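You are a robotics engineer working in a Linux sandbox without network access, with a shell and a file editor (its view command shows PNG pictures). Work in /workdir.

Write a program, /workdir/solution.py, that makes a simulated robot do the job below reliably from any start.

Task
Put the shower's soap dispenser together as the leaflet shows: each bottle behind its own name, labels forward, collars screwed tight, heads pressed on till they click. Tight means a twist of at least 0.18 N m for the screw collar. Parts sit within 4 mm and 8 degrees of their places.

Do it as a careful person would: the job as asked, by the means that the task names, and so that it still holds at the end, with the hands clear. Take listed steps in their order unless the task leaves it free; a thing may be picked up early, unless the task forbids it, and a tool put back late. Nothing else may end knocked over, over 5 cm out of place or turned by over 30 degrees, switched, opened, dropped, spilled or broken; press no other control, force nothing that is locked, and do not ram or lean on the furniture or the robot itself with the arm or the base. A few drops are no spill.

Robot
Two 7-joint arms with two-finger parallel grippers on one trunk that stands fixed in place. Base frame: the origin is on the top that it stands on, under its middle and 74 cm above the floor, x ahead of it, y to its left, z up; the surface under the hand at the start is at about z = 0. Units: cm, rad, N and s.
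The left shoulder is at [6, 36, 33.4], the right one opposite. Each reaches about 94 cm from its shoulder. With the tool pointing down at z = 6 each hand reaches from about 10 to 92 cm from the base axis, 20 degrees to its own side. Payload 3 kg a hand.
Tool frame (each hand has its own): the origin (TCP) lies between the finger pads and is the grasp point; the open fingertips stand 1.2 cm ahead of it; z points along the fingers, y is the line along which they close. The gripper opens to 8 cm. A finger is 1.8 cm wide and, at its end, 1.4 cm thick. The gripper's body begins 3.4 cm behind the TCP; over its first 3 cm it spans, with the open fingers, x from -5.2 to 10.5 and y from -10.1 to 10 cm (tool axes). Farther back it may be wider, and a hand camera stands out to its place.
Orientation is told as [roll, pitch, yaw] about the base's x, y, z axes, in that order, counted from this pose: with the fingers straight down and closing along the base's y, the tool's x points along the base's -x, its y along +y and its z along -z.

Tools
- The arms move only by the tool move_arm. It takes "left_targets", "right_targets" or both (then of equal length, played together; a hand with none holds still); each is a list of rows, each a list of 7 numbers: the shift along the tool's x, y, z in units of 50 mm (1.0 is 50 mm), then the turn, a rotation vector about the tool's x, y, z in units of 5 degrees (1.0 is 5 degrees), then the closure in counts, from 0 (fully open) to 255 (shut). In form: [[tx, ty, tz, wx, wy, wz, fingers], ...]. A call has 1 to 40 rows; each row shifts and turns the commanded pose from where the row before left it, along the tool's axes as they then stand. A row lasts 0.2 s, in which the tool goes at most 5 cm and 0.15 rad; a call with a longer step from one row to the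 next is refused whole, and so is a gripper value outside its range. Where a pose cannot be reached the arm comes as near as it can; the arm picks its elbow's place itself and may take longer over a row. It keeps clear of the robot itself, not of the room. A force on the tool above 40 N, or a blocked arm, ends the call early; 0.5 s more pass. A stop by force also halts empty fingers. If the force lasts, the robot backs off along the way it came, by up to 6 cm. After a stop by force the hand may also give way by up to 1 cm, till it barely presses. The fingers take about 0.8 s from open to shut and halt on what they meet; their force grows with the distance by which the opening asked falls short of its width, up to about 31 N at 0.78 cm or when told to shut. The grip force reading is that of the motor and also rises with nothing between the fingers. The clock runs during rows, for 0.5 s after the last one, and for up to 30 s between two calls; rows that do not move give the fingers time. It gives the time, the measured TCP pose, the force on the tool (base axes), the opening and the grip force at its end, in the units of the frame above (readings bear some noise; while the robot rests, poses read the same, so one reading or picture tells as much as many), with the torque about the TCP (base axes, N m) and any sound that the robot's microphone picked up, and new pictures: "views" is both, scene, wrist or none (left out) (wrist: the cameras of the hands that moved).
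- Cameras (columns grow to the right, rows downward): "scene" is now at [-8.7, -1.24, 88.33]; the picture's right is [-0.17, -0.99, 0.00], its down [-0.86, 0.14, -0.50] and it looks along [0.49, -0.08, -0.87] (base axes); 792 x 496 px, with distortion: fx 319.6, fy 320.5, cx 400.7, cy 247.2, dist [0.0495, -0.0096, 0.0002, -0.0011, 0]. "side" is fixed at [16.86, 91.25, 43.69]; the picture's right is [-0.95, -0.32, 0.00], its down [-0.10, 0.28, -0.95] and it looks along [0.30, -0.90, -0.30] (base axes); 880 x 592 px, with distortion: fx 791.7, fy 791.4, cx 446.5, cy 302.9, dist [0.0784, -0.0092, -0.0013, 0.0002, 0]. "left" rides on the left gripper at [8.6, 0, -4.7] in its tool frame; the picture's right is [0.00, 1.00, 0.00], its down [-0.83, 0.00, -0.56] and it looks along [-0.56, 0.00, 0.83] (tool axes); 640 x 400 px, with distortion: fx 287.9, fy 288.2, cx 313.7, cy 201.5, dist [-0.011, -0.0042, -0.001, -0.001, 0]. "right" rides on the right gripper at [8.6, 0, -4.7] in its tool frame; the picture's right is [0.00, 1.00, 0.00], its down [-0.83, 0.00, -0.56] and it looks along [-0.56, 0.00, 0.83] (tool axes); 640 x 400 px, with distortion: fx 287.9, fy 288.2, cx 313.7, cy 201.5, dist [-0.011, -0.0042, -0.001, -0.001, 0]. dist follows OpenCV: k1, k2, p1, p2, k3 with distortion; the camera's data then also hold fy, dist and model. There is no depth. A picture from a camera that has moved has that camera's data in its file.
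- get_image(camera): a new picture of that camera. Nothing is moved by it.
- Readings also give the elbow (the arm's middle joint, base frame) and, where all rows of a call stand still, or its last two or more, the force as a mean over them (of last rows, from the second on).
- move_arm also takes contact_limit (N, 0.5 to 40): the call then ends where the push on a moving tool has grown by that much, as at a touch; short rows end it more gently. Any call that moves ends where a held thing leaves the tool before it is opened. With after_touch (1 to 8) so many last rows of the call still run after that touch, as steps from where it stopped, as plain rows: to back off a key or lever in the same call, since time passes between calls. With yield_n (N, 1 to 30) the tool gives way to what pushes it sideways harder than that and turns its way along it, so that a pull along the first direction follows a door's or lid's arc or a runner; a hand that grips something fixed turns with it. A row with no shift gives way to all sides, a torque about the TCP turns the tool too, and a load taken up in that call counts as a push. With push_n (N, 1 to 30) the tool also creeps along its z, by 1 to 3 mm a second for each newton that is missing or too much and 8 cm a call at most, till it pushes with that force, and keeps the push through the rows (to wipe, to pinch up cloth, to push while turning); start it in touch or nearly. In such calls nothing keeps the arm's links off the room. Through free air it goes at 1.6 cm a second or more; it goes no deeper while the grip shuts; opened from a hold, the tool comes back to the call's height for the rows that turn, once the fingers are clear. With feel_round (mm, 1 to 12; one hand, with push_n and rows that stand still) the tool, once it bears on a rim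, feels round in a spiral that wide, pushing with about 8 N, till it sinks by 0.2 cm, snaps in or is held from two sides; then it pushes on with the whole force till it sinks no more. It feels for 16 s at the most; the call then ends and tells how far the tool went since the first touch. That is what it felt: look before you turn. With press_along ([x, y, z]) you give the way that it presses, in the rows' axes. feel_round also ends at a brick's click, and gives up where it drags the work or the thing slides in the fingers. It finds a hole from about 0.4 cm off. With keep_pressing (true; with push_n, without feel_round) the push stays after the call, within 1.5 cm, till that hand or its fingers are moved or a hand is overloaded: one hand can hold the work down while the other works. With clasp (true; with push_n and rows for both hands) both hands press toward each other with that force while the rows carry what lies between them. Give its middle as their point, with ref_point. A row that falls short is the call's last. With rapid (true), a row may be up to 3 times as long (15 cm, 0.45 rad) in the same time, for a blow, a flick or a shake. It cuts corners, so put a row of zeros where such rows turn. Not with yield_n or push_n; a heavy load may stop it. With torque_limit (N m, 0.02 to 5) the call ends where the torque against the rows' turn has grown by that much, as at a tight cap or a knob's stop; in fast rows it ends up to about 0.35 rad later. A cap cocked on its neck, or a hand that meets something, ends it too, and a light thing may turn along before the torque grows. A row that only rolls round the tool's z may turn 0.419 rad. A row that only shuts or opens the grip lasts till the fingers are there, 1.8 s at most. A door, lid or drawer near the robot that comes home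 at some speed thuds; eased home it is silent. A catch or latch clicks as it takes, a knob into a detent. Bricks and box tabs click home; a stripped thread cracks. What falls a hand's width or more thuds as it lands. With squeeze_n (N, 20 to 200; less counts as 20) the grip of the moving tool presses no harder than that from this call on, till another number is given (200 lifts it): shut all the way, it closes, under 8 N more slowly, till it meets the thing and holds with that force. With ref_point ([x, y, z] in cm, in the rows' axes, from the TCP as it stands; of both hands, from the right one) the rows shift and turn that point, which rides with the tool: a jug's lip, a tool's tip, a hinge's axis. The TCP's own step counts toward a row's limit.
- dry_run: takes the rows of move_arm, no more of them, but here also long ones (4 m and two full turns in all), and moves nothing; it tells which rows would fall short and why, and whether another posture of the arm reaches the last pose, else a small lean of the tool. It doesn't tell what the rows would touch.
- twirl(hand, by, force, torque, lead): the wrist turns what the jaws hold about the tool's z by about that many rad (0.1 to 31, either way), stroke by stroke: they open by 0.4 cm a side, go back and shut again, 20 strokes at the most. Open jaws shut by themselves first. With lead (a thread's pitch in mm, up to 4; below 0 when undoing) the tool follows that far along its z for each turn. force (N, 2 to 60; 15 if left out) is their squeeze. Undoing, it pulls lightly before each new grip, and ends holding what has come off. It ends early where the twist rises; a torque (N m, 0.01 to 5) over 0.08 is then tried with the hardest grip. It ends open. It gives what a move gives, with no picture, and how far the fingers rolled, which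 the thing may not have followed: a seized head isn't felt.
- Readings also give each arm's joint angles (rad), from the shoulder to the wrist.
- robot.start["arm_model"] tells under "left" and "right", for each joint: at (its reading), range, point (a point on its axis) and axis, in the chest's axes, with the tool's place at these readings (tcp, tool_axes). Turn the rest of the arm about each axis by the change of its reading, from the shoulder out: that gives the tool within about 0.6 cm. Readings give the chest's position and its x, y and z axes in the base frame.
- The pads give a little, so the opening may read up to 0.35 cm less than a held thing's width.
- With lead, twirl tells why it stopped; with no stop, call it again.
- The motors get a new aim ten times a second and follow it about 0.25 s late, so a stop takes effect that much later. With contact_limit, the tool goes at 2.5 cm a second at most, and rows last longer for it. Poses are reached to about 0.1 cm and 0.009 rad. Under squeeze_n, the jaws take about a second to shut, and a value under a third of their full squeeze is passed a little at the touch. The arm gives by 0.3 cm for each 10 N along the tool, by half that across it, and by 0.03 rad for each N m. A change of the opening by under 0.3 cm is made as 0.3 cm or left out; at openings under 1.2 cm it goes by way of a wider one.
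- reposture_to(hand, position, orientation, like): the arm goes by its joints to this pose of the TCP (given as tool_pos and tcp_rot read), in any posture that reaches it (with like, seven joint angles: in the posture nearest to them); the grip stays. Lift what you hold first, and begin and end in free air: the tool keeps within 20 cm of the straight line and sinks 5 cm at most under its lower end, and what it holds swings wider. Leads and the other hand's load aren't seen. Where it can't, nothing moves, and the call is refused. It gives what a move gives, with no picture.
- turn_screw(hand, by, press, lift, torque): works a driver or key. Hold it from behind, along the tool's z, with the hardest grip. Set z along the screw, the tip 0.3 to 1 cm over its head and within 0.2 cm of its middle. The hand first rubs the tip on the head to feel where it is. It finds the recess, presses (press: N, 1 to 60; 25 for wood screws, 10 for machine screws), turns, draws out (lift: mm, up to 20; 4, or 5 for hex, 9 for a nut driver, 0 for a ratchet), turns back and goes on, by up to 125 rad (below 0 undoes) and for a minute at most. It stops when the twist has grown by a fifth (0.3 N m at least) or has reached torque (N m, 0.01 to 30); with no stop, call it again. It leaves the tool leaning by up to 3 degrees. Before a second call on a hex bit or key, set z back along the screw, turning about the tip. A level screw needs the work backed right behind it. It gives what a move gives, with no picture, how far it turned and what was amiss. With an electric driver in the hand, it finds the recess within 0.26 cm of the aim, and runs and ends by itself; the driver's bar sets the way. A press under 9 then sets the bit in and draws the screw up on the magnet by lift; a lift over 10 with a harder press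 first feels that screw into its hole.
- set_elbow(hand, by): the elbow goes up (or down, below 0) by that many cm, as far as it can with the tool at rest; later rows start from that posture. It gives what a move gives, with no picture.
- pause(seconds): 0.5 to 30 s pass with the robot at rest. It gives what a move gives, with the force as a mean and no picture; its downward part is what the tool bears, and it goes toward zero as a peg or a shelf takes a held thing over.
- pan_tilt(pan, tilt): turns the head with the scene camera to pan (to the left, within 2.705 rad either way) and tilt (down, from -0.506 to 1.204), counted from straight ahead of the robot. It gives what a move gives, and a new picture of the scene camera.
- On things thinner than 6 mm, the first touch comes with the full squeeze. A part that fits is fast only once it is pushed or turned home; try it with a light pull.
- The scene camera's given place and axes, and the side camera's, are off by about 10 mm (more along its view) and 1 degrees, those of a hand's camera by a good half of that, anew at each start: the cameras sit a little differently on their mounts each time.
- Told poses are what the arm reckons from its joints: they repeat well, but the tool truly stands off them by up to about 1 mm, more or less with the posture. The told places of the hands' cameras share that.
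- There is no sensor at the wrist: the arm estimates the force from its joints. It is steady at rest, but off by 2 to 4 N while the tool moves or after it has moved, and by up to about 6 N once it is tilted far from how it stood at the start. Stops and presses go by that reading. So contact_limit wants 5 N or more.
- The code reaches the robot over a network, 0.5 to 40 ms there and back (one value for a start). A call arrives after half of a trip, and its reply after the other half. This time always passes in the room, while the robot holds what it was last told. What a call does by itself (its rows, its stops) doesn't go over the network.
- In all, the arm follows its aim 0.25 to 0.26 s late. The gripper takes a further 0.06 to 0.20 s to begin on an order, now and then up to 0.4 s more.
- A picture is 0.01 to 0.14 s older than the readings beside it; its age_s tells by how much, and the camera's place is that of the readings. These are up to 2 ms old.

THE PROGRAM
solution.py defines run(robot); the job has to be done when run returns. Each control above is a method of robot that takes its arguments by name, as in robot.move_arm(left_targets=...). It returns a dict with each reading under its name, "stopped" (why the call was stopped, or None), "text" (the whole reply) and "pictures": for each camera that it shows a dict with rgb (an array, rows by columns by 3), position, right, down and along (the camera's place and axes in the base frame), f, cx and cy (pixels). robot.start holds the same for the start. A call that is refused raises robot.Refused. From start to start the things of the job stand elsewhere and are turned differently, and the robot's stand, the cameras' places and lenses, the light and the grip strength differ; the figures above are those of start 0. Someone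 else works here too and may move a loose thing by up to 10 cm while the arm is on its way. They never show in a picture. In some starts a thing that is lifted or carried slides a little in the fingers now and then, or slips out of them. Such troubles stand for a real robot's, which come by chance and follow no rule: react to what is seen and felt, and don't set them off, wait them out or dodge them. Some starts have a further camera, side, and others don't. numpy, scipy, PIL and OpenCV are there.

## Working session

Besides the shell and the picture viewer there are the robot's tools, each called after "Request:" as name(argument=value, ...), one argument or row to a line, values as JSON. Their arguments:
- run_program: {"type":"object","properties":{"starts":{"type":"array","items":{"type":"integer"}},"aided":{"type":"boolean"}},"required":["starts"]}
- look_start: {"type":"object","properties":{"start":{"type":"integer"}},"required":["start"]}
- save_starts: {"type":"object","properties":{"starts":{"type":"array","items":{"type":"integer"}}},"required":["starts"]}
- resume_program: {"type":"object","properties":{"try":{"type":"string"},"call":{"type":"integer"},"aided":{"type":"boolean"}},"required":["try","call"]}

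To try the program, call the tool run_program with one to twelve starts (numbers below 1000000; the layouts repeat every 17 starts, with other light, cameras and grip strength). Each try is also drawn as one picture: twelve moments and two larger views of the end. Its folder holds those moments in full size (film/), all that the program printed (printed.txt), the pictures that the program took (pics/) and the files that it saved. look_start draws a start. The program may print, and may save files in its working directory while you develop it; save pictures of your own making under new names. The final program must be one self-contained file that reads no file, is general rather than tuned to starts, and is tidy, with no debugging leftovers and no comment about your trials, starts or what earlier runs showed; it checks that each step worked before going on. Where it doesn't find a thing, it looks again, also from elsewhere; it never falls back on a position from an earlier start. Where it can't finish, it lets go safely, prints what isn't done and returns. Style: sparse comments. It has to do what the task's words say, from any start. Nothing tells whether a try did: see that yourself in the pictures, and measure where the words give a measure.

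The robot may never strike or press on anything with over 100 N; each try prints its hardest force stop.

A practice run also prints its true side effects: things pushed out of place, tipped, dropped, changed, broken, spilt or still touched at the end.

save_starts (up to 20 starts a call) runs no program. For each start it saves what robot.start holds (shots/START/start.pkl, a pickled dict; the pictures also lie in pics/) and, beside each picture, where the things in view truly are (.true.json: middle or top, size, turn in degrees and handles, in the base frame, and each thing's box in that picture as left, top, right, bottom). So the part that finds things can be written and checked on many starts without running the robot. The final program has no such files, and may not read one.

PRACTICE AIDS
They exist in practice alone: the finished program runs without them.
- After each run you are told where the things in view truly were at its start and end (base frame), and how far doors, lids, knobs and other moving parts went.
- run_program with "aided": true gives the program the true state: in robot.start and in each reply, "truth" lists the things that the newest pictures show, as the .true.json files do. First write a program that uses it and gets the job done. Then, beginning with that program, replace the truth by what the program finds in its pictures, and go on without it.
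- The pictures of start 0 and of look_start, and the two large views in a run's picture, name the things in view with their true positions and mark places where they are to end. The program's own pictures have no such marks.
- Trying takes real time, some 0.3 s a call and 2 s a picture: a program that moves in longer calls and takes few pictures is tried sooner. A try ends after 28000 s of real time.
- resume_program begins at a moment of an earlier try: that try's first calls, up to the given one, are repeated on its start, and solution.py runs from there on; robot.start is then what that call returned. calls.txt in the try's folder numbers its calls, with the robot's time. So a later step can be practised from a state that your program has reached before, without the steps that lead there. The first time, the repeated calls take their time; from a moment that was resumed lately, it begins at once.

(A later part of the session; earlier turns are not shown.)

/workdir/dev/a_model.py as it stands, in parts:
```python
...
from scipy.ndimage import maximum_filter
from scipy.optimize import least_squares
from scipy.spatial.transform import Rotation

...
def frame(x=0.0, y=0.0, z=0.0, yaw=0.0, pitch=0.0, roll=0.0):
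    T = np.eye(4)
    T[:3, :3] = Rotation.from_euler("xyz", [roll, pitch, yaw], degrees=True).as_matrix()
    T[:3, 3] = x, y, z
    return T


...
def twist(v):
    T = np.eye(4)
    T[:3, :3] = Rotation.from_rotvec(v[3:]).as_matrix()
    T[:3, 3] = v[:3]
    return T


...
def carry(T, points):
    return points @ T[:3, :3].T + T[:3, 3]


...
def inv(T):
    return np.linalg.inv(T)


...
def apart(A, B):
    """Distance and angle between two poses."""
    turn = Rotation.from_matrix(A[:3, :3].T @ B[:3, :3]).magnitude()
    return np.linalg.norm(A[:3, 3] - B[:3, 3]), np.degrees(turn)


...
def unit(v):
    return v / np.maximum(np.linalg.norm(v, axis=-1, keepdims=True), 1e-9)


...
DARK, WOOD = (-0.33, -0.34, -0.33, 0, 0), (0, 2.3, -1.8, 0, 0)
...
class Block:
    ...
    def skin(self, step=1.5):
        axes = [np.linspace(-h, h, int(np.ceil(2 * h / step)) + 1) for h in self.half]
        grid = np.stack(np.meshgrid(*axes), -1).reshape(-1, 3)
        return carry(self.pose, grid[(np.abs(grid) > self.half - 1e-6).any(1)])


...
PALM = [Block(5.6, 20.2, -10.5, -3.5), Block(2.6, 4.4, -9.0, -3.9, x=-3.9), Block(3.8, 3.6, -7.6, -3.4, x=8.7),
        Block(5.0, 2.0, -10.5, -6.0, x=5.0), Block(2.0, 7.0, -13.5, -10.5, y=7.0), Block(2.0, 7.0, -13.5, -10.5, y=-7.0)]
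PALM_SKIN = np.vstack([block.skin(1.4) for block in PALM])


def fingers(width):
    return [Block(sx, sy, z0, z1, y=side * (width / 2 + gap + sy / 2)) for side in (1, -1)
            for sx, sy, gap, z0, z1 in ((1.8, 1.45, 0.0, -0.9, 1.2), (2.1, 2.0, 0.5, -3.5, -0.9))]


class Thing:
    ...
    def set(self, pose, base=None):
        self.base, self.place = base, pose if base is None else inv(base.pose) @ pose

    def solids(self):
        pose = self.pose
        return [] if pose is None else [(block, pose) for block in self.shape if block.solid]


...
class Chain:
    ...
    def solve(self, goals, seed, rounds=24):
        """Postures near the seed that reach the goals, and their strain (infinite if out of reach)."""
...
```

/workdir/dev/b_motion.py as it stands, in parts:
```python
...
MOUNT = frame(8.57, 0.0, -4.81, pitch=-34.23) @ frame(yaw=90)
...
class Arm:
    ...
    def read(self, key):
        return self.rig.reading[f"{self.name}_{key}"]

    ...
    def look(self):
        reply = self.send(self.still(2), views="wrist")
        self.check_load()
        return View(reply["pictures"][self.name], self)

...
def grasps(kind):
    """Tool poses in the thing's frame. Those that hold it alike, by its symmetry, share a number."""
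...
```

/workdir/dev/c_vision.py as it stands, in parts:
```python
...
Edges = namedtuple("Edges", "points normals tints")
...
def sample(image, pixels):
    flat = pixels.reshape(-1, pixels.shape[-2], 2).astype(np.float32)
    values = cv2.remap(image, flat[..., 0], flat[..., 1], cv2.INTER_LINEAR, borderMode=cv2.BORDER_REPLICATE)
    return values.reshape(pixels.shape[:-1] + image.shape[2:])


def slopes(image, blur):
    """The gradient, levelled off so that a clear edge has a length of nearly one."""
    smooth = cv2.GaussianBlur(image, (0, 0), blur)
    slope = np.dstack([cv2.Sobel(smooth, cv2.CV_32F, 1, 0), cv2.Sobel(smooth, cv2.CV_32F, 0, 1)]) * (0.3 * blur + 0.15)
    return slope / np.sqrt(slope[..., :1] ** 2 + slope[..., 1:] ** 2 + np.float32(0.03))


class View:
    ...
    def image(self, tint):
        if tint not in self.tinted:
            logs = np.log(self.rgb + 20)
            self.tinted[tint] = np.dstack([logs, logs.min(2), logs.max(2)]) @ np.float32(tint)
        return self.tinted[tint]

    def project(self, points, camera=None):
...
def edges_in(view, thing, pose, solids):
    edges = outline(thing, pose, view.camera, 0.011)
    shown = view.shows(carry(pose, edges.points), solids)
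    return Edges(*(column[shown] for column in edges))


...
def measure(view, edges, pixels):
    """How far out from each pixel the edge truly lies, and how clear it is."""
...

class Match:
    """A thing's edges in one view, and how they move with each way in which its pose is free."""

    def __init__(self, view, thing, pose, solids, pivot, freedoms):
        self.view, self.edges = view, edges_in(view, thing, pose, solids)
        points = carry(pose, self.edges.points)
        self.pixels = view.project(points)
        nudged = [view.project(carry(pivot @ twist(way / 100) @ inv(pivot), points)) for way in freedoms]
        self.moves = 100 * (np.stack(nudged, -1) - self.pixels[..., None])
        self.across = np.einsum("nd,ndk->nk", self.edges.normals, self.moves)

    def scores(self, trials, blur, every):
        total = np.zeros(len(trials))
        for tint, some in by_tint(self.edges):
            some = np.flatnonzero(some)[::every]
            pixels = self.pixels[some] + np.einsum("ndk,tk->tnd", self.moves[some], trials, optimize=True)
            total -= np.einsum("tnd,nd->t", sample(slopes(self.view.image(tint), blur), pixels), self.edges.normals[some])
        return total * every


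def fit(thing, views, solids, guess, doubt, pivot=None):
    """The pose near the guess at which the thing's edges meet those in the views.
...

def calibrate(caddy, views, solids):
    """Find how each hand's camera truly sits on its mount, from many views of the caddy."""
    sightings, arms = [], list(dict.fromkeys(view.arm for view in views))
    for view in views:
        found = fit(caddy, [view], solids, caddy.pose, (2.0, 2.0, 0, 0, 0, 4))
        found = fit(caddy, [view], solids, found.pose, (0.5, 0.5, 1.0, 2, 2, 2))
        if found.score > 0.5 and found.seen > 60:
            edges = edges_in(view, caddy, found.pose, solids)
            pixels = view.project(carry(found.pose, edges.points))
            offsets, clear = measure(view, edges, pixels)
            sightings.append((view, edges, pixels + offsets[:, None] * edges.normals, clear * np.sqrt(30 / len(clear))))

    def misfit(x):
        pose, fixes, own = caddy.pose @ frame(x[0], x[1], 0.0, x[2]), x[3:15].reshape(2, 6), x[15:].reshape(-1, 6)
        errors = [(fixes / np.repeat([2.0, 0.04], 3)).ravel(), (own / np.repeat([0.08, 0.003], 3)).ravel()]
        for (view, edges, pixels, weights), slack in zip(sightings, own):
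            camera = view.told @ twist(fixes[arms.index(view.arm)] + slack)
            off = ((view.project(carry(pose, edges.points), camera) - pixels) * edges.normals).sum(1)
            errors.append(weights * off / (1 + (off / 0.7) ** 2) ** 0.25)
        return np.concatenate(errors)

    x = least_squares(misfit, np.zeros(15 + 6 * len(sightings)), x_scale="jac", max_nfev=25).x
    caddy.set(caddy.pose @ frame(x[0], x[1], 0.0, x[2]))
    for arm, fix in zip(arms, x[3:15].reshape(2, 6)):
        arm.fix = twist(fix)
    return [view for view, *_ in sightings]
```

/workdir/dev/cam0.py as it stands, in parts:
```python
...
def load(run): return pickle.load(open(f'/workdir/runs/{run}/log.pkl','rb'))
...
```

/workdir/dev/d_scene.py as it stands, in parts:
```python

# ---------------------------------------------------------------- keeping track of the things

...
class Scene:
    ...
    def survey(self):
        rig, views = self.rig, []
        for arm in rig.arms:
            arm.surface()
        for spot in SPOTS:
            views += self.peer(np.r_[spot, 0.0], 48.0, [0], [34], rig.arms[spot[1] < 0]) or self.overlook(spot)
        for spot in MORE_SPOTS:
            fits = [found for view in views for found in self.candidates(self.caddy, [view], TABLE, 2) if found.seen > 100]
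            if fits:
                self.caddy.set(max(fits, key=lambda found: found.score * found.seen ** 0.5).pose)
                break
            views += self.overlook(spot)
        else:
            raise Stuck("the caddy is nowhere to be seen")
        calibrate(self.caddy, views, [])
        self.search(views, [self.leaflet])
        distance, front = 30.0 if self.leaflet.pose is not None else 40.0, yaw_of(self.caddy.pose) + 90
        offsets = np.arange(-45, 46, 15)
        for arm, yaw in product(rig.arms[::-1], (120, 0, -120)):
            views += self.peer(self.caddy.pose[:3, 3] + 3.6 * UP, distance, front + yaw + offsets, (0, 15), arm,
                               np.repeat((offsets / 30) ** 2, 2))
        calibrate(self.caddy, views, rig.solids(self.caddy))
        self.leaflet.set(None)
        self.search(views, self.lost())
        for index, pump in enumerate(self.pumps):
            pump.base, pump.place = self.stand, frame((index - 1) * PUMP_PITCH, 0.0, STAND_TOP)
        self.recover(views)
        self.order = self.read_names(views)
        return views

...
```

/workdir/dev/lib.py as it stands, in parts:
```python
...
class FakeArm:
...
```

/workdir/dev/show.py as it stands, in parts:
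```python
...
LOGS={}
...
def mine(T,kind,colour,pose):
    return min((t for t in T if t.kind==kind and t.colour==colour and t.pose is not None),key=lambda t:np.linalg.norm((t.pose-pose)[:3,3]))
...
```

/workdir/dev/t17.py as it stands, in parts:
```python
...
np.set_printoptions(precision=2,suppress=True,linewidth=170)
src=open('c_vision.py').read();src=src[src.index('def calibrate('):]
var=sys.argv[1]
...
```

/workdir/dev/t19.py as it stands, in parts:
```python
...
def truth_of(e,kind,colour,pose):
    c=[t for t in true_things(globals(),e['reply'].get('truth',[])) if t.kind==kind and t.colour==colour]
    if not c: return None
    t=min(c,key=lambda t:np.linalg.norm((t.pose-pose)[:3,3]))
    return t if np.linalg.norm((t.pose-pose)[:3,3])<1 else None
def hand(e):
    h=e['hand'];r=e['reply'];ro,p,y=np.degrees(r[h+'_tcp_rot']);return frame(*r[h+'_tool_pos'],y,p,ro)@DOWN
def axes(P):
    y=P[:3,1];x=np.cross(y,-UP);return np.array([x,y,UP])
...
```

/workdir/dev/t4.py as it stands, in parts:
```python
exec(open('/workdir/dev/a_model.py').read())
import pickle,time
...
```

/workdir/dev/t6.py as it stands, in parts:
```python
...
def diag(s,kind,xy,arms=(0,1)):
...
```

View /workdir/v/a.png

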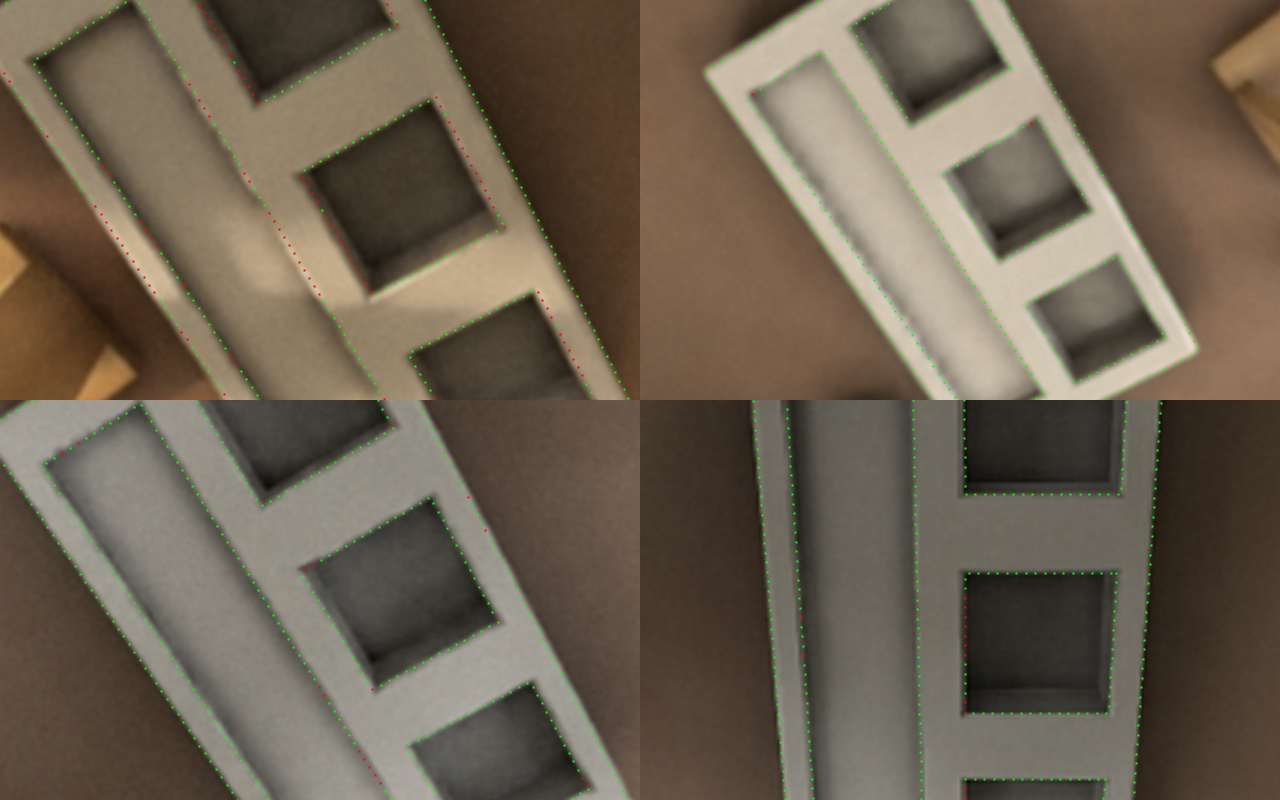

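```bash
cd /workdir/dev && python - <<'EOF'
s=open('c_vision.py').read()
a=s.index('def calibrate(')
s=s[:a]+'''def sighting(view, points, edges, pixels):
    offsets, clear = measure(view, edges, pixels)
    return view, points, edges.normals, pixels + offsets[:, None] * edges.normals, clear * np.sqrt(30 / len(clear))


def sight_pads(view):
    """Where the view shows the edges of the hand's own finger pads."""
    ring = PAD + [0.0, view.arm.width / 2, 0.0]
    rings = carry(view.tool, np.array([ring, ring[::-1] * [1, -1, 1]]))
    points = np.linspace(rings[:, :-1], rings[:, 1:], 10)[1:-1].reshape(-1, 3)
    normals = np.tile(unit(np.diff(view.project(rings), axis=1)[..., ::-1] * [1, -1]).reshape(-1, 2), (8, 1))
    trials = view.project(points) + np.array(list(product(range(-12, 13), repeat=2)))[:, None]
    best = (sample(slopes(view.image(DARK), 1.2), trials) * normals).sum((1, 2)).argmin()
    return sighting(view, points, Edges(points, normals, np.tile(DARK, (len(points), 1))), trials[best])


def calibrate(caddy, views, solids, with_pads):
    """Find how each hand's camera truly sits on its mount, from many views of the caddy and of the fingers."""
    far, arms = [], list(dict.fromkeys(view.arm for view in views))
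    for view in views:
        found = fit(caddy, [view], solids, caddy.pose, (2.0, 2.0, 0, 0, 0, 4))
        found = fit(caddy, [view], solids, found.pose, (0.5, 0.5, 1.0, 2, 2, 2))
        if found.score > 0.5 and found.seen > 60:
            edges = edges_in(view, caddy, found.pose, solids)
            far.append(sighting(view, edges.points, edges, view.project(carry(found.pose, edges.points))))
    near = [sight_pads(view) for view in views if with_pads]

    def misfit(x):
        pose, fixes, own = caddy.pose @ frame(x[0], x[1], 0.0, x[2]), x[3:15].reshape(2, 6), x[15:].reshape(-1, 6)
        errors = [(fixes / np.repeat([2.0, 0.04], 3)).ravel(), (own / np.repeat([0.08, 0.003], 3)).ravel()]
        cases = [(seen, pose, slack) for seen, slack in zip(far, own)] + [(seen, np.eye(4), 0.0) for seen in near]
        for (view, points, normals, pixels, weights), T, slack in cases:
            camera = view.told @ twist(fixes[arms.index(view.arm)] + slack)
            off = ((view.project(carry(T, points), camera) - pixels) * normals).sum(1)
            errors.append(weights * off / (1 + (off / 0.7) ** 2) ** 0.25)
        return np.concatenate(errors)

    x = least_squares(misfit, np.zeros(15 + 6 * len(far)), x_scale="jac", max_nfev=25).x
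    caddy.set(caddy.pose @ frame(x[0], x[1], 0.0, x[2]))
    for arm, fix in zip(arms, x[3:15].reshape(2, 6)):
        arm.fix = twist(fix)
'''
open('c_vision.py','w').write(s)
s=open('a_model.py').read()
s=s.replace('''PALM_SKIN = np.vstack([block.skin(1.4) for block in PALM])
''','''PALM_SKIN = np.vstack([block.skin(1.4) for block in PALM])
PAD = np.array([(0.85, 0.15, 0.85), (0.85, 0.87, 0.85), (0.85, 0.87, -0.8), (-0.85, 0.87, -0.8), (-0.85, 0.15, -0.8)])
''')
open('a_model.py','w').write(s)
s=open('d_scene.py').read()
s=s.replace("calibrate(self.caddy, views, [])","calibrate(self.caddy, views, [], False)").replace("calibrate(self.caddy, views, rig.solids(self.caddy))","calibrate(self.caddy, views, rig.solids(self.caddy), True)")
open('d_scene.py','w').write(s)
EOF
cat > t25.py <<'EOF'
"""pad geometry from truth-based fixes"""
from t19 import *
np.set_printoptions(precision=2,suppress=True,linewidth=170)
F=pickle.load(open('/tmp/truefix.pkl','rb'));D=[]
for s in (3,5,7,8,10,12):
    run=f'015_start{s}';look(run,0)
    for n in range(10):
        v,_,e=look(run,n);v.arm.fix=F[run,e['hand']][0]
        if n==0: print(run,(inv(hand(e))@v.told)[:3,3],apart(v.tool,hand(e)))
        _,pts,nor,px,w=sight_pads(v);D.append((run[4:]+e['hand'][0],v.arm.width,v.tool,v.camera,dict(v.lens,rgb=None),nor,px,w))
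    del LOGS[run]
class L: project=View.project
def res(p,d):
    _,width,tool,cam,lens,nor,px,w=d;a,b,t,z0,z1=p
    ring=np.array([(a,.15,z1),(a,t,z1),(a,t,z0),(b,t,z0),(b,.15,z0)])+[0,width/2,0]
    rings=carry(tool,np.array([ring,ring[::-1]*[1,-1,1]]));pts=np.linspace(rings[:,:-1],rings[:,1:],10)[1:-1].reshape(-1,3)
    l=L();l.lens=lens;return ((l.project(pts,cam)-px)*nor).sum(1)
p=least_squares(lambda p:np.concatenate([res(p,d)*d[-1] for d in D]),[.85,-.85,.87,-.8,.85],loss='soft_l1').x;print(p.round(3))
for k in dict.fromkeys(d[0] for d in D):
    R=np.array([np.where(d[-1]>.3,res(p,d),np.nan).reshape(8,8) for d in D if d[0]==k]).reshape(-1,8)
    print(k,np.nanmedian(R,0),'iqr',np.nanpercentile(R,75,0)-np.nanpercentile(R,25,0),np.isfinite(R).mean().round(2))
EOF
python t25.py
```

```text
015_start3 [ 8.61  0.01 -4.79] (np.float64(0.04693697699932964), np.float64(0.04183418832310808))
015_start5 [ 8.57  0.04 -4.79] (np.float64(0.05130370643247197), np.float64(0.07652429039030623))
015_start7 [ 8.59 -0.01 -4.8 ] (np.float64(0.034909373413141015), np.float64(0.10548118747756796))
015_start8 [ 8.6   0.04 -4.79] (np.float64(0.05703035599828606), np.float64(0.07248901875316456))
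015_start10 [ 8.69  0.02 -4.78] (np.float64(0.1452401139689686), np.float64(0.15394776741093638))
015_start12 [ 8.62  0.01 -4.76] (np.float64(0.07470742703261267), np.float64(0.07151323573082383))
[ 0.9  -1.04  0.98 -0.61  0.85]
start3l [ 0.67 -0.06 -0.54 -0.54 -0.19  0.17 -0.33 -0.12] iqr [0.08 0.39 0.21 0.23 0.45 0.15 0.22 0.21] 0.89
start3r [ 1.61  2.12  0.88 -1.21 -0.77 -2.19 -1.14  1.38] iqr [0.09 0.26 0.25 0.24 0.14 0.28 0.34 0.46] 0.91
start5l [ 0.19  0.23 -2.12   nan   nan -8.17 -2.18 -0.16] iqr [0.19 0.2  0.53  nan  nan 5.28 0.37 0.42] 0.45
start5r [ 0.36  0.63  1.35  0.03  0.42 -0.86 -1.06  0.1 ] iqr [0.32 0.08 0.12 0.58 0.1  0.16 0.16 0.43] 0.87
start7l [-2.8  -0.57  2.42  3.03  2.76  2.3  -0.62 -2.84] iqr [0.29 0.22 0.27 0.37 0.31 0.13 0.23 0.54] 0.94
start7r [ 1.85 -1.47 -1.97 -0.75 -1.08  0.23  0.98  2.2 ] iqr [0.16 0.54 0.22 0.24 0.11 0.17 0.2  0.64] 0.8
start8l [ 1.12  0.7   1.   -0.39  0.13 -0.86 -1.09  0.38] iqr [0.52 0.08 0.08 0.28 0.28 0.17 0.5  0.68] 0.92
start8r [ 1.62  0.16 -0.6  -2.14 -2.21 -3.02 -0.13  2.08] iqr [0.53 0.16 0.17 0.17 0.26 0.15 0.23 0.22] 0.85
start10l [-1.02  0.02  2.31  2.34  2.48  2.31 -0.27 -0.93] iqr [0.13 0.18 0.13 0.17 0.27 0.23 0.24 0.41] 0.92
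start10r [-0.87 -0.55  1.02  1.04  0.85  1.51  0.97 -0.22] iqr [0.09 0.28 0.22 0.06 0.35 0.19 0.25 0.07] 0.98
start12l [-0.84 -1.36 -2.     nan  6.45 -1.39  0.38 -0.44] iqr [0.12 0.29 0.2   nan 0.56 0.23 0.18 0.2 ] 0.6
start12r [-1.02 -0.61 -0.25   nan  2.6   1.44  1.46 -0.73] iqr [0.23 0.42 0.26  nan 0.   0.19 0.21 0.21] 0.7/workdir/dev/t25.py:21: RuntimeWarning: All-NaN slice encountered
  print(k,np.nanmedian(R,0),'iqr',np.nanpercentile(R,75,0)-np.nanpercentile(R,25,0),np.isfinite(R).mean().round(2))
numpy/lib/_nanfunctions_impl.py:1617: RuntimeWarning: All-NaN slice encountered
  return fnb._ureduce(a,
```

```bash
cd /workdir && awk '/c(39[0-9]|40[0-9])\]/' runs/015_start8/log.txt | grep head | cut -c1-130; echo; for s in 3 5 7 10 12; do grep -E "take head|follow head|release" runs/015_start$s/log.txt | awk '/take head/{printf "\n%s lean %s: ", $6,$(NF-2)} /follow head/{printf "%s/%s ", $(NF-2),$(NF-10)}' ; done; cd dev; python - <<'EOF'
from t19 import *
run='015_start10';look(run,0)
for e in LOGS[run][::9]:
    v=View(e['pic'],FakeArm('left'));print(e['hand'],(inv(hand(e))@v.told)[:3,3].round(2),e['pic'].get('age_s'))
EOF
```

```text
[ 871.1 c394] > take head left cost 2.8 at [ 25.6 -22.9   0. ] lean 15 final True
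[ 880.7 c399]     v94 follow head s0.89 n63 moved 0.08/3.0 err -0.06 0.01 0.00 yaw -0.2 tilt 0/0.0
[ 884.8 c403]     v95 follow head s0.80 n79 moved 0.12/0.3 err -0.18 0.00 0.00 yaw 0.2 tilt 0/0.0


head lean 0: -0.3/n56 -0.1/n89 
head lean 0: -1.5/n56 -2.0/n93 
head lean 15: 
head lean 30: 
head lean 45: -0.8/n54 0.6/n101 
head lean 15: 
head lean 30: -0.7/n54 23.3/n94 
head lean 15: 
head lean 30: 0.3/n54 0.9/n95 
head lean 15: -0.5/n37 1.7/n91 
right lean 45: 0.1/n52 1.0/n98 
left lean 0: 0.7/n65 0.2/n101 
head lean 0: -1.1/n58 -1.2/n92 
head lean 15: 0.2/n55 0.3/n95 
right lean 15: -0.4/n54 -0.2/n93 
head lean 15: -0.0/n65 14.0/n87 
head lean 30: 0.0/n55 0.3/n97 
head lean 30: 0.1/n54 -1.4/n98 
head lean 45: -0.8/n53 -0.3/n99 
left lean 0: -0.5/n64 -0.4/n107 
right lean 15: 0.1/n64 -0.6/n87 
left lean 0: -2.2/n67 -2.3/n107 
right lean 0: 2.5/n66 3.5/n121 
right lean 0: 0.6/n58 0.9/n95 left [ 8.69  0.02 -4.78] 0.044
left [ 8.57  0.06 -4.85] 0.036
right [ 8.56  0.02 -4.81] 0.035
right [ 8.56 -0.02 -4.82] 0.056
right [ 8.6   0.04 -4.81] 0.054
right [ 8.59 -0.04 -4.79] 0.052
left [ 8.62 -0.03 -4.84] 0.043
left [ 8.52 -0.01 -4.84] 0.029
left [ 8.63 -0.   -4.82] 0.033
right [ 8.6   0.   -4.81] 0.031
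right [ 8.59  0.02 -4.8 ] 0.038
```

```bash
cd /workdir/dev && python - <<'EOF'
from t19 import *
np.set_printoptions(precision=3,suppress=True,linewidth=170)
R=[];M=[]
for s in (3,10,7):
    run=f'015_start{s}';look(run,0);L=LOGS[run]
    for n in range(11,len(L)):
        a,b=L[n-1],L[n]
        M.append((inv(hand(b))@View(b['pic'],FakeArm('l')).told)[:3,3])
        if a['hand']==b['hand'] and apart(hand(a),hand(b))[0]<.5:
            va,T,_=look(run,n-1);vb,_,_=look(run,n)
            ga,gb=[cv2.cvtColor(v.lens['rgb'],cv2.COLOR_RGB2GRAY) for v in(va,vb)]
            mask=np.zeros_like(ga);mask[10:170,10:-10]=1
            p=cv2.goodFeaturesToTrack(ga,150,.01,6,mask=mask);q,st,er=cv2.calcOpticalFlowPyrLK(ga,gb,p,None);flow=np.median((q-p)[st[:,0]>0,0],0)
            pts=carry(va.told,np.c_[(p[:,0]-[320,200])/288,np.ones(len(p))]*25)
            f1=np.median(va.project(pts,vb.told)-va.project(pts,va.told),0)
            f2=np.median(va.project(pts,va.told@inv(hand(a)@MOUNT)@hand(b)@MOUNT)-va.project(pts,va.told),0)
            R.append(np.r_[flow,f1-flow,f2-flow])
    del LOGS[run]
R=np.array(R);print(len(R),np.sqrt((R**2).mean(0)),np.median(np.abs(R),0));print(np.mean(M,0),np.std(M,0))
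EOF
```

```text
57 [1.397 2.334 0.685 0.732 0.784 0.771] [0.839 0.739 0.282 0.302 0.271 0.278]
[ 8.584 -0.004 -4.804] [0.035 0.03  0.02 ]
```

```bash
cd /workdir/dev && python - <<'EOF'
s=open('c_vision.py').read()
a=s.index('def sighting(')
open('old_pads.txt','w').write(s[a:])
k=open('/tmp/keep.py').read()
old=k[k.index('def calibrate('):k.index('# ---------------------------------------------------------------- keeping track')].rstrip()+'\n'
old=old.replace("    return [view for view, *_ in sightings]\n","")
open('c_vision.py','w').write(s[:a]+old)
s=open('a_model.py').read()
s=''.join(l for l in s.splitlines(True) if not l.startswith('PAD = '))
open('a_model.py','w').write(s)
s=open('d_scene.py').read()
s=s.replace("views, [], False)","views, [])").replace("rig.solids(self.caddy), True)","rig.solids(self.caddy))")
open('d_scene.py','w').write(s)
EOF
cat t15.py; tail -5 c_vision.py
```

```text
from show import *
np.set_printoptions(precision=2,suppress=True,linewidth=170)
MODELS={
'tray':(dict(r=.25,b=.15,il=19.5,iw=3.35,iz=2.1),lambda r,b,il,iw,iz:[Block(20.0,3.8,0,2.1,BLACK,radius=r,bevel=b),Block(il,iw,iz,iz,DARK,within=17.0)]),
'caddy':(dict(r=.25,b=.12,sl=20.2,sw=4.03,sy=-3.42,sz=3.55,w=5.15,wz=3.5,wy=2.81),lambda r,b,sl,sw,sy,sz,w,wz,wy:[Block(24,13,0,3.6,PALE,radius=r,bevel=b),Block(sl,sw,sz,sz,DARK,y=sy)]+[Block(w,w,wz,wz,DARK,x,wy) for x,_ in WELLS]),
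'bottle':(dict(r=.35,b=.25,h=10.4,n=2.35,nb=.1,i=1.7),None),
'collar':(dict(o=3.32,i=1.4,iz=1.9),lambda o,i,iz:[disc(3.35,0,1.9),disc(o,1.9,1.9,PALE),disc(i,iz,iz,DULL)]),
'head':(dict(d=2.15,h=2.1,b=.08,sw=.6,s0=1.42,s1=2.02,sy=-2.5),lambda d,h,b,sw,s0,s1,sy:[disc(d,0,h,BLACK,bevel=b),Block(sw,3.1,s0,s1,BLACK,y=sy,radius=.25,bevel=.17),disc(.55,1.05,1.7,y=-3.85)]),
}
kind=sys.argv[1];par,make=MODELS[kind];data=[]
for run in sorted(os.path.basename(d) for d in glob.glob('/workdir/runs/'+sys.argv[2])):
    look(run,0);cnt=[]
    for n,e in enumerate(LOGS[run]):
        for k,c,guess,doubt,pivot,pose,score in e['fits']:
            if k==kind and score>.45 and np.linalg.norm(np.array(e['pic']['position'])-pose[:3,3])<22: cnt.append((n,c,pose,pivot))
    for n,c,pose,pivot in cnt[::max(1,len(cnt)//3)][:3]:
        v,T,e=look(run,n);t=mine(T,kind,c,pose);tr=mine(true_things(globals(),e['reply']['truth']),kind,c,pose)
        if np.linalg.norm((tr.pose-pose)[:3,3])<.5: data.append([v,t,[s for u in T if u is not t for s in u.solids() if np.linalg.norm(u.pose[:3,3]-pose[:3,3])<22],pose])
    del LOGS[run]
def ev(p,keep=False):
    tot=[]
    for d in data:
        v,t,so,pose=d
        if kind=='bottle':
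            c=COLOURS[t.colour];t.shape=[Block(5,5,0,p['h'],c,radius=p['r'],bevel=p['b']),disc(p['n'],p['h'],12.2,c,bevel=p['nb']),disc(p['i'],12.2,12.2,DARK)]
        else: t.shape=make(**p)
        m=Match(v,t,pose,so,pose,np.diag([.15,.15,.15,.015,.015,.015]));o,c=measure(v,m.edges,m.pixels);ch=np.zeros(6)
        for sc in (2,1,.7):
            w=c/(1+((o-m.across@ch)/sc)**2)/len(o)*20;ch=np.linalg.solve(m.across.T@(w[:,None]*m.across)+2*np.eye(6),m.across.T@(w*o))
        tot.append((c/(1+((o-m.across@ch)/.8)**2)).mean())
        if keep: d[3]=pose@twist(ch*[.15,.15,.15,.015,.015,.015])
    return np.mean(tot)
print(kind,len(data),round(ev(par,True),3))
for step in (.08,.05,.03,.02):
    best=ev(par,True);best=ev(par)
    for k in par:
        for sg in (1,-1):
            while True:
                q=dict(par);q[k]+=sg*step;s=ev(q)
                if s>best+3e-4: par,best=q,s
                else: break
print(round(best,3),{k:round(v,2) for k,v in par.items()})

    x = least_squares(misfit, np.zeros(15 + 6 * len(sightings)), x_scale="jac", max_nfev=25).x
    caddy.set(caddy.pose @ frame(x[0], x[1], 0.0, x[2]))
    for arm, fix in zip(arms, x[3:15].reshape(2, 6)):
        arm.fix = twist(fix)
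```

```bash
cd /workdir/dev && python - <<'EOF'
s=open('c_vision.py').read()
a=s.index('class Match:');b=s.index('    def scores(')
s=s[:a]+'''class Match:
    """A thing's edges in one view, and how they move with each way in which its pose is free."""

    def __init__(self, view, thing, pose, solids, pivots, freedoms):
        self.view, self.edges = view, edges_in(view, thing, pose, solids)
        points = carry(pose, self.edges.points)
        self.pixels = view.project(points)
        pivots = np.broadcast_to(pivots, (len(freedoms), 4, 4))
        nudged = [view.project(carry(T @ twist(way / 100) @ inv(T), points)) for T, way in zip(pivots, freedoms)]
        self.moves = 100 * (np.stack(nudged, -1) - self.pixels[..., None])
        self.across = np.einsum("nd,ndk->nk", self.edges.normals, self.moves)

'''+s[b:]
a=s.index('def calibrate(')
s=s[:a]+'''def calibrate(rig, things, views, play):
    """Find how each hand's camera truly sits on its mount, from many views of the same things."""
    doubts = np.r_[np.tile(np.repeat([2.0, 0.04], 3), 2), np.tile(np.repeat([0.06, 0.002], 3), len(views)),
                   np.tile([2.0, 2.0, 0.05], len(things))]
    own, moved = 12 + 6 * np.arange(len(views)), 12 + 6 * len(views) + 3 * np.arange(len(things))
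    freedoms, parts = np.vstack([-np.eye(6), np.eye(6)[[0, 1, 5]]]), []
    for (i, view), (k, thing) in product(enumerate(views), enumerate(things)):
        solids = rig.solids(thing)
        found = fit(thing, [view], solids, thing.pose, (play, play, 0, 0, 0, 2 * play))
        found = fit(thing, [view], solids, found.pose, play * np.array([0.25, 0.25, 0.5, 1, 1, 1]))
        if found.score > 0.55 and found.seen > 20:
            match = Match(view, thing, found.pose, solids, 6 * [view.camera] + 3 * [thing.pose], freedoms)
            offsets, clear = measure(view, match.edges, match.pixels)
            misses = match.pixels - view.project(carry(thing.pose, match.edges.points))
            rates, mount = np.zeros((len(clear), len(doubts))), 6 * rig.arms.index(view.arm)
            rates[:, np.r_[mount:mount + 6, own[i]:own[i] + 6, moved[k]:moved[k] + 3]] = match.across[:, np.r_[:6, :9]]
            parts.append((rates, offsets + (misses * match.edges.normals).sum(1), clear * min(1, 30 / len(clear))))
    if parts:
        (rates, misses, weights), x = map(np.concatenate, zip(*parts)), np.zeros(len(doubts))
        for scale in (30, 3, 1, 0.7, 0.7):
            trust = weights / (1 + ((misses - rates @ x) / scale) ** 2)
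            x = np.linalg.solve(rates.T @ (trust[:, None] * rates) + np.diag(doubts ** -2), rates.T @ (trust * misses))
        for arm, change in zip(rig.arms, x[:12].reshape(2, 6)):
            arm.fix = arm.fix @ twist(change)
        for thing, k in zip(things, moved):
            thing.set(thing.pose @ twist(x[k:k + 3] @ freedoms[6:]))
'''
open('c_vision.py','w').write(s)
s=open('a_model.py').read().replace("from scipy.optimize import least_squares\n","")
open('a_model.py','w').write(s)
EOF
cat > t26.py <<'EOF'
"""replay: recalibrate with variant, refit logged looks; errors along tool x,y"""
from t19 import *
np.set_printoptions(precision=2,suppress=True,linewidth=170)
kinds=sys.argv[1].split(',');exec(sys.argv[2] if len(sys.argv)>2 else '')
class R:
    def solids(s,*but): return [x for t in s.things if t not in but for x in t.solids()]
S=collections.defaultdict(list);rel=collections.defaultdict(list);t0=time.time()
for s in (3,5,7,8,10,11,12):
    run=f'015_start{s}';rig=R();rig.arms=[FakeArm('left'),FakeArm('right')];arms={a.name:a for a in rig.arms};vs=[]
    for n in range(10):
        v,_,e=look(run,n);v.arm=arms[e['hand']];vs.append(v)
    rig.things=look(run,10)[1];caddy=[t for t in rig.things if t.kind=='caddy']
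    calibrate(rig,caddy,vs[:4],2.0);calibrate(rig,caddy,vs,2.0)
    calibrate(rig,[t for t in rig.things if t.kind in kinds],vs,.4)
    pick={}
    for n,e in enumerate(LOGS[run]):
        P=hand(e);A=axes(P);v=None;held=[t[0] for t in e['things'] if t[3]=='Arm']
        for k,c,guess,doubt,pivot,pose,score in e['fits']:
            t=truth_of(e,k,c,pose)
            if t is None or score<.4 or pivot is not None: continue
            d=A@(pose-P)[:3,3]
            if doubt[0]<.3: tag='part'
            elif k=='caddy': tag='caddy' if held and held[0] in('tray','bottle') else None
            elif np.hypot(*d[:2])<4 and k!='stand': tag='low' if P[2,3]-pose[2,3]-grasps(k).tools[0][2,3]<3.7 else 'high'
            else: tag=None
            if not tag: continue
            if v is None: v,T,_=look(run,n);v.arm=arms[e['hand']]
            m=mine(T,k,c,guess);r=fit(m,[v],[x for u in T if u is not m for x in u.solids()],pose,doubt)
            err=(A@(r.pose-t.pose)[:3,3])[:2];S[k,tag].append(err)
            if tag=='low': pick[k]=err
            if tag in('part','caddy') and held and held[0] in pick: rel[held[0]].append(pick[held[0]]-err)
    del LOGS[run]
print(sys.argv[1:],round(time.time()-t0))
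print('; '.join(f"{k[0]} {k[1]} {np.mean(S[k],0)[0]:.2f}±{np.std(S[k],0)[0]:.2f} y{np.std(S[k],0)[1]:.2f}" for k in sorted(S)))
print('REL','; '.join(f"{k} {np.mean(v,0)[0]:.2f}±{np.std(v,0)[0]:.2f}" for k,v in rel.items()))
EOF
(python t26.py caddy > /tmp/a.txt & python t26.py caddy,collar,bottle,head,tray > /tmp/b.txt; wait); cat /tmp/a.txt /tmp/b.txt
```

```text
['caddy'] 78
bottle high -0.10±0.09 y0.07; bottle low -0.15±0.10 y0.07; bottle part -0.02±0.05 y0.07; caddy caddy -0.03±0.07 y0.08; collar high -0.05±0.04 y0.07; collar low -0.16±0.06 y0.07; collar part -0.10±0.07 y0.05; head high -0.05±0.06 y0.06; head low -0.10±0.05 y0.08; pump high -0.08±0.06 y0.07; pump low -0.16±0.07 y0.07; pump part -0.04±0.06 y0.12; tray high -0.09±0.04 y0.15; tray low -0.08±0.06 y0.06
REL bottle -0.09±0.07; pump -0.14±0.06; collar -0.14±0.05; head -0.10±0.05; tray -0.09±0.06
['caddy,collar,bottle,head,tray'] 98
bottle high -0.06±0.07 y0.06; bottle low -0.12±0.08 y0.06; bottle part 0.00±0.06 y0.09; caddy caddy 0.05±0.07 y0.14; collar high -0.02±0.05 y0.10; collar low -0.20±0.08 y0.09; collar part -0.11±0.07 y0.07; head high -0.02±0.05 y0.08; head low -0.13±0.03 y0.08; pump high -0.03±0.07 y0.06; pump low -0.17±0.05 y0.05; pump part -0.04±0.07 y0.11; tray high -0.13±0.16 y0.15; tray low -0.01±0.05 y0.05
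REL bottle -0.15±0.06; pump -0.19±0.06; collar -0.19±0.06; head -0.09±0.07; tray -0.11±0.06
```

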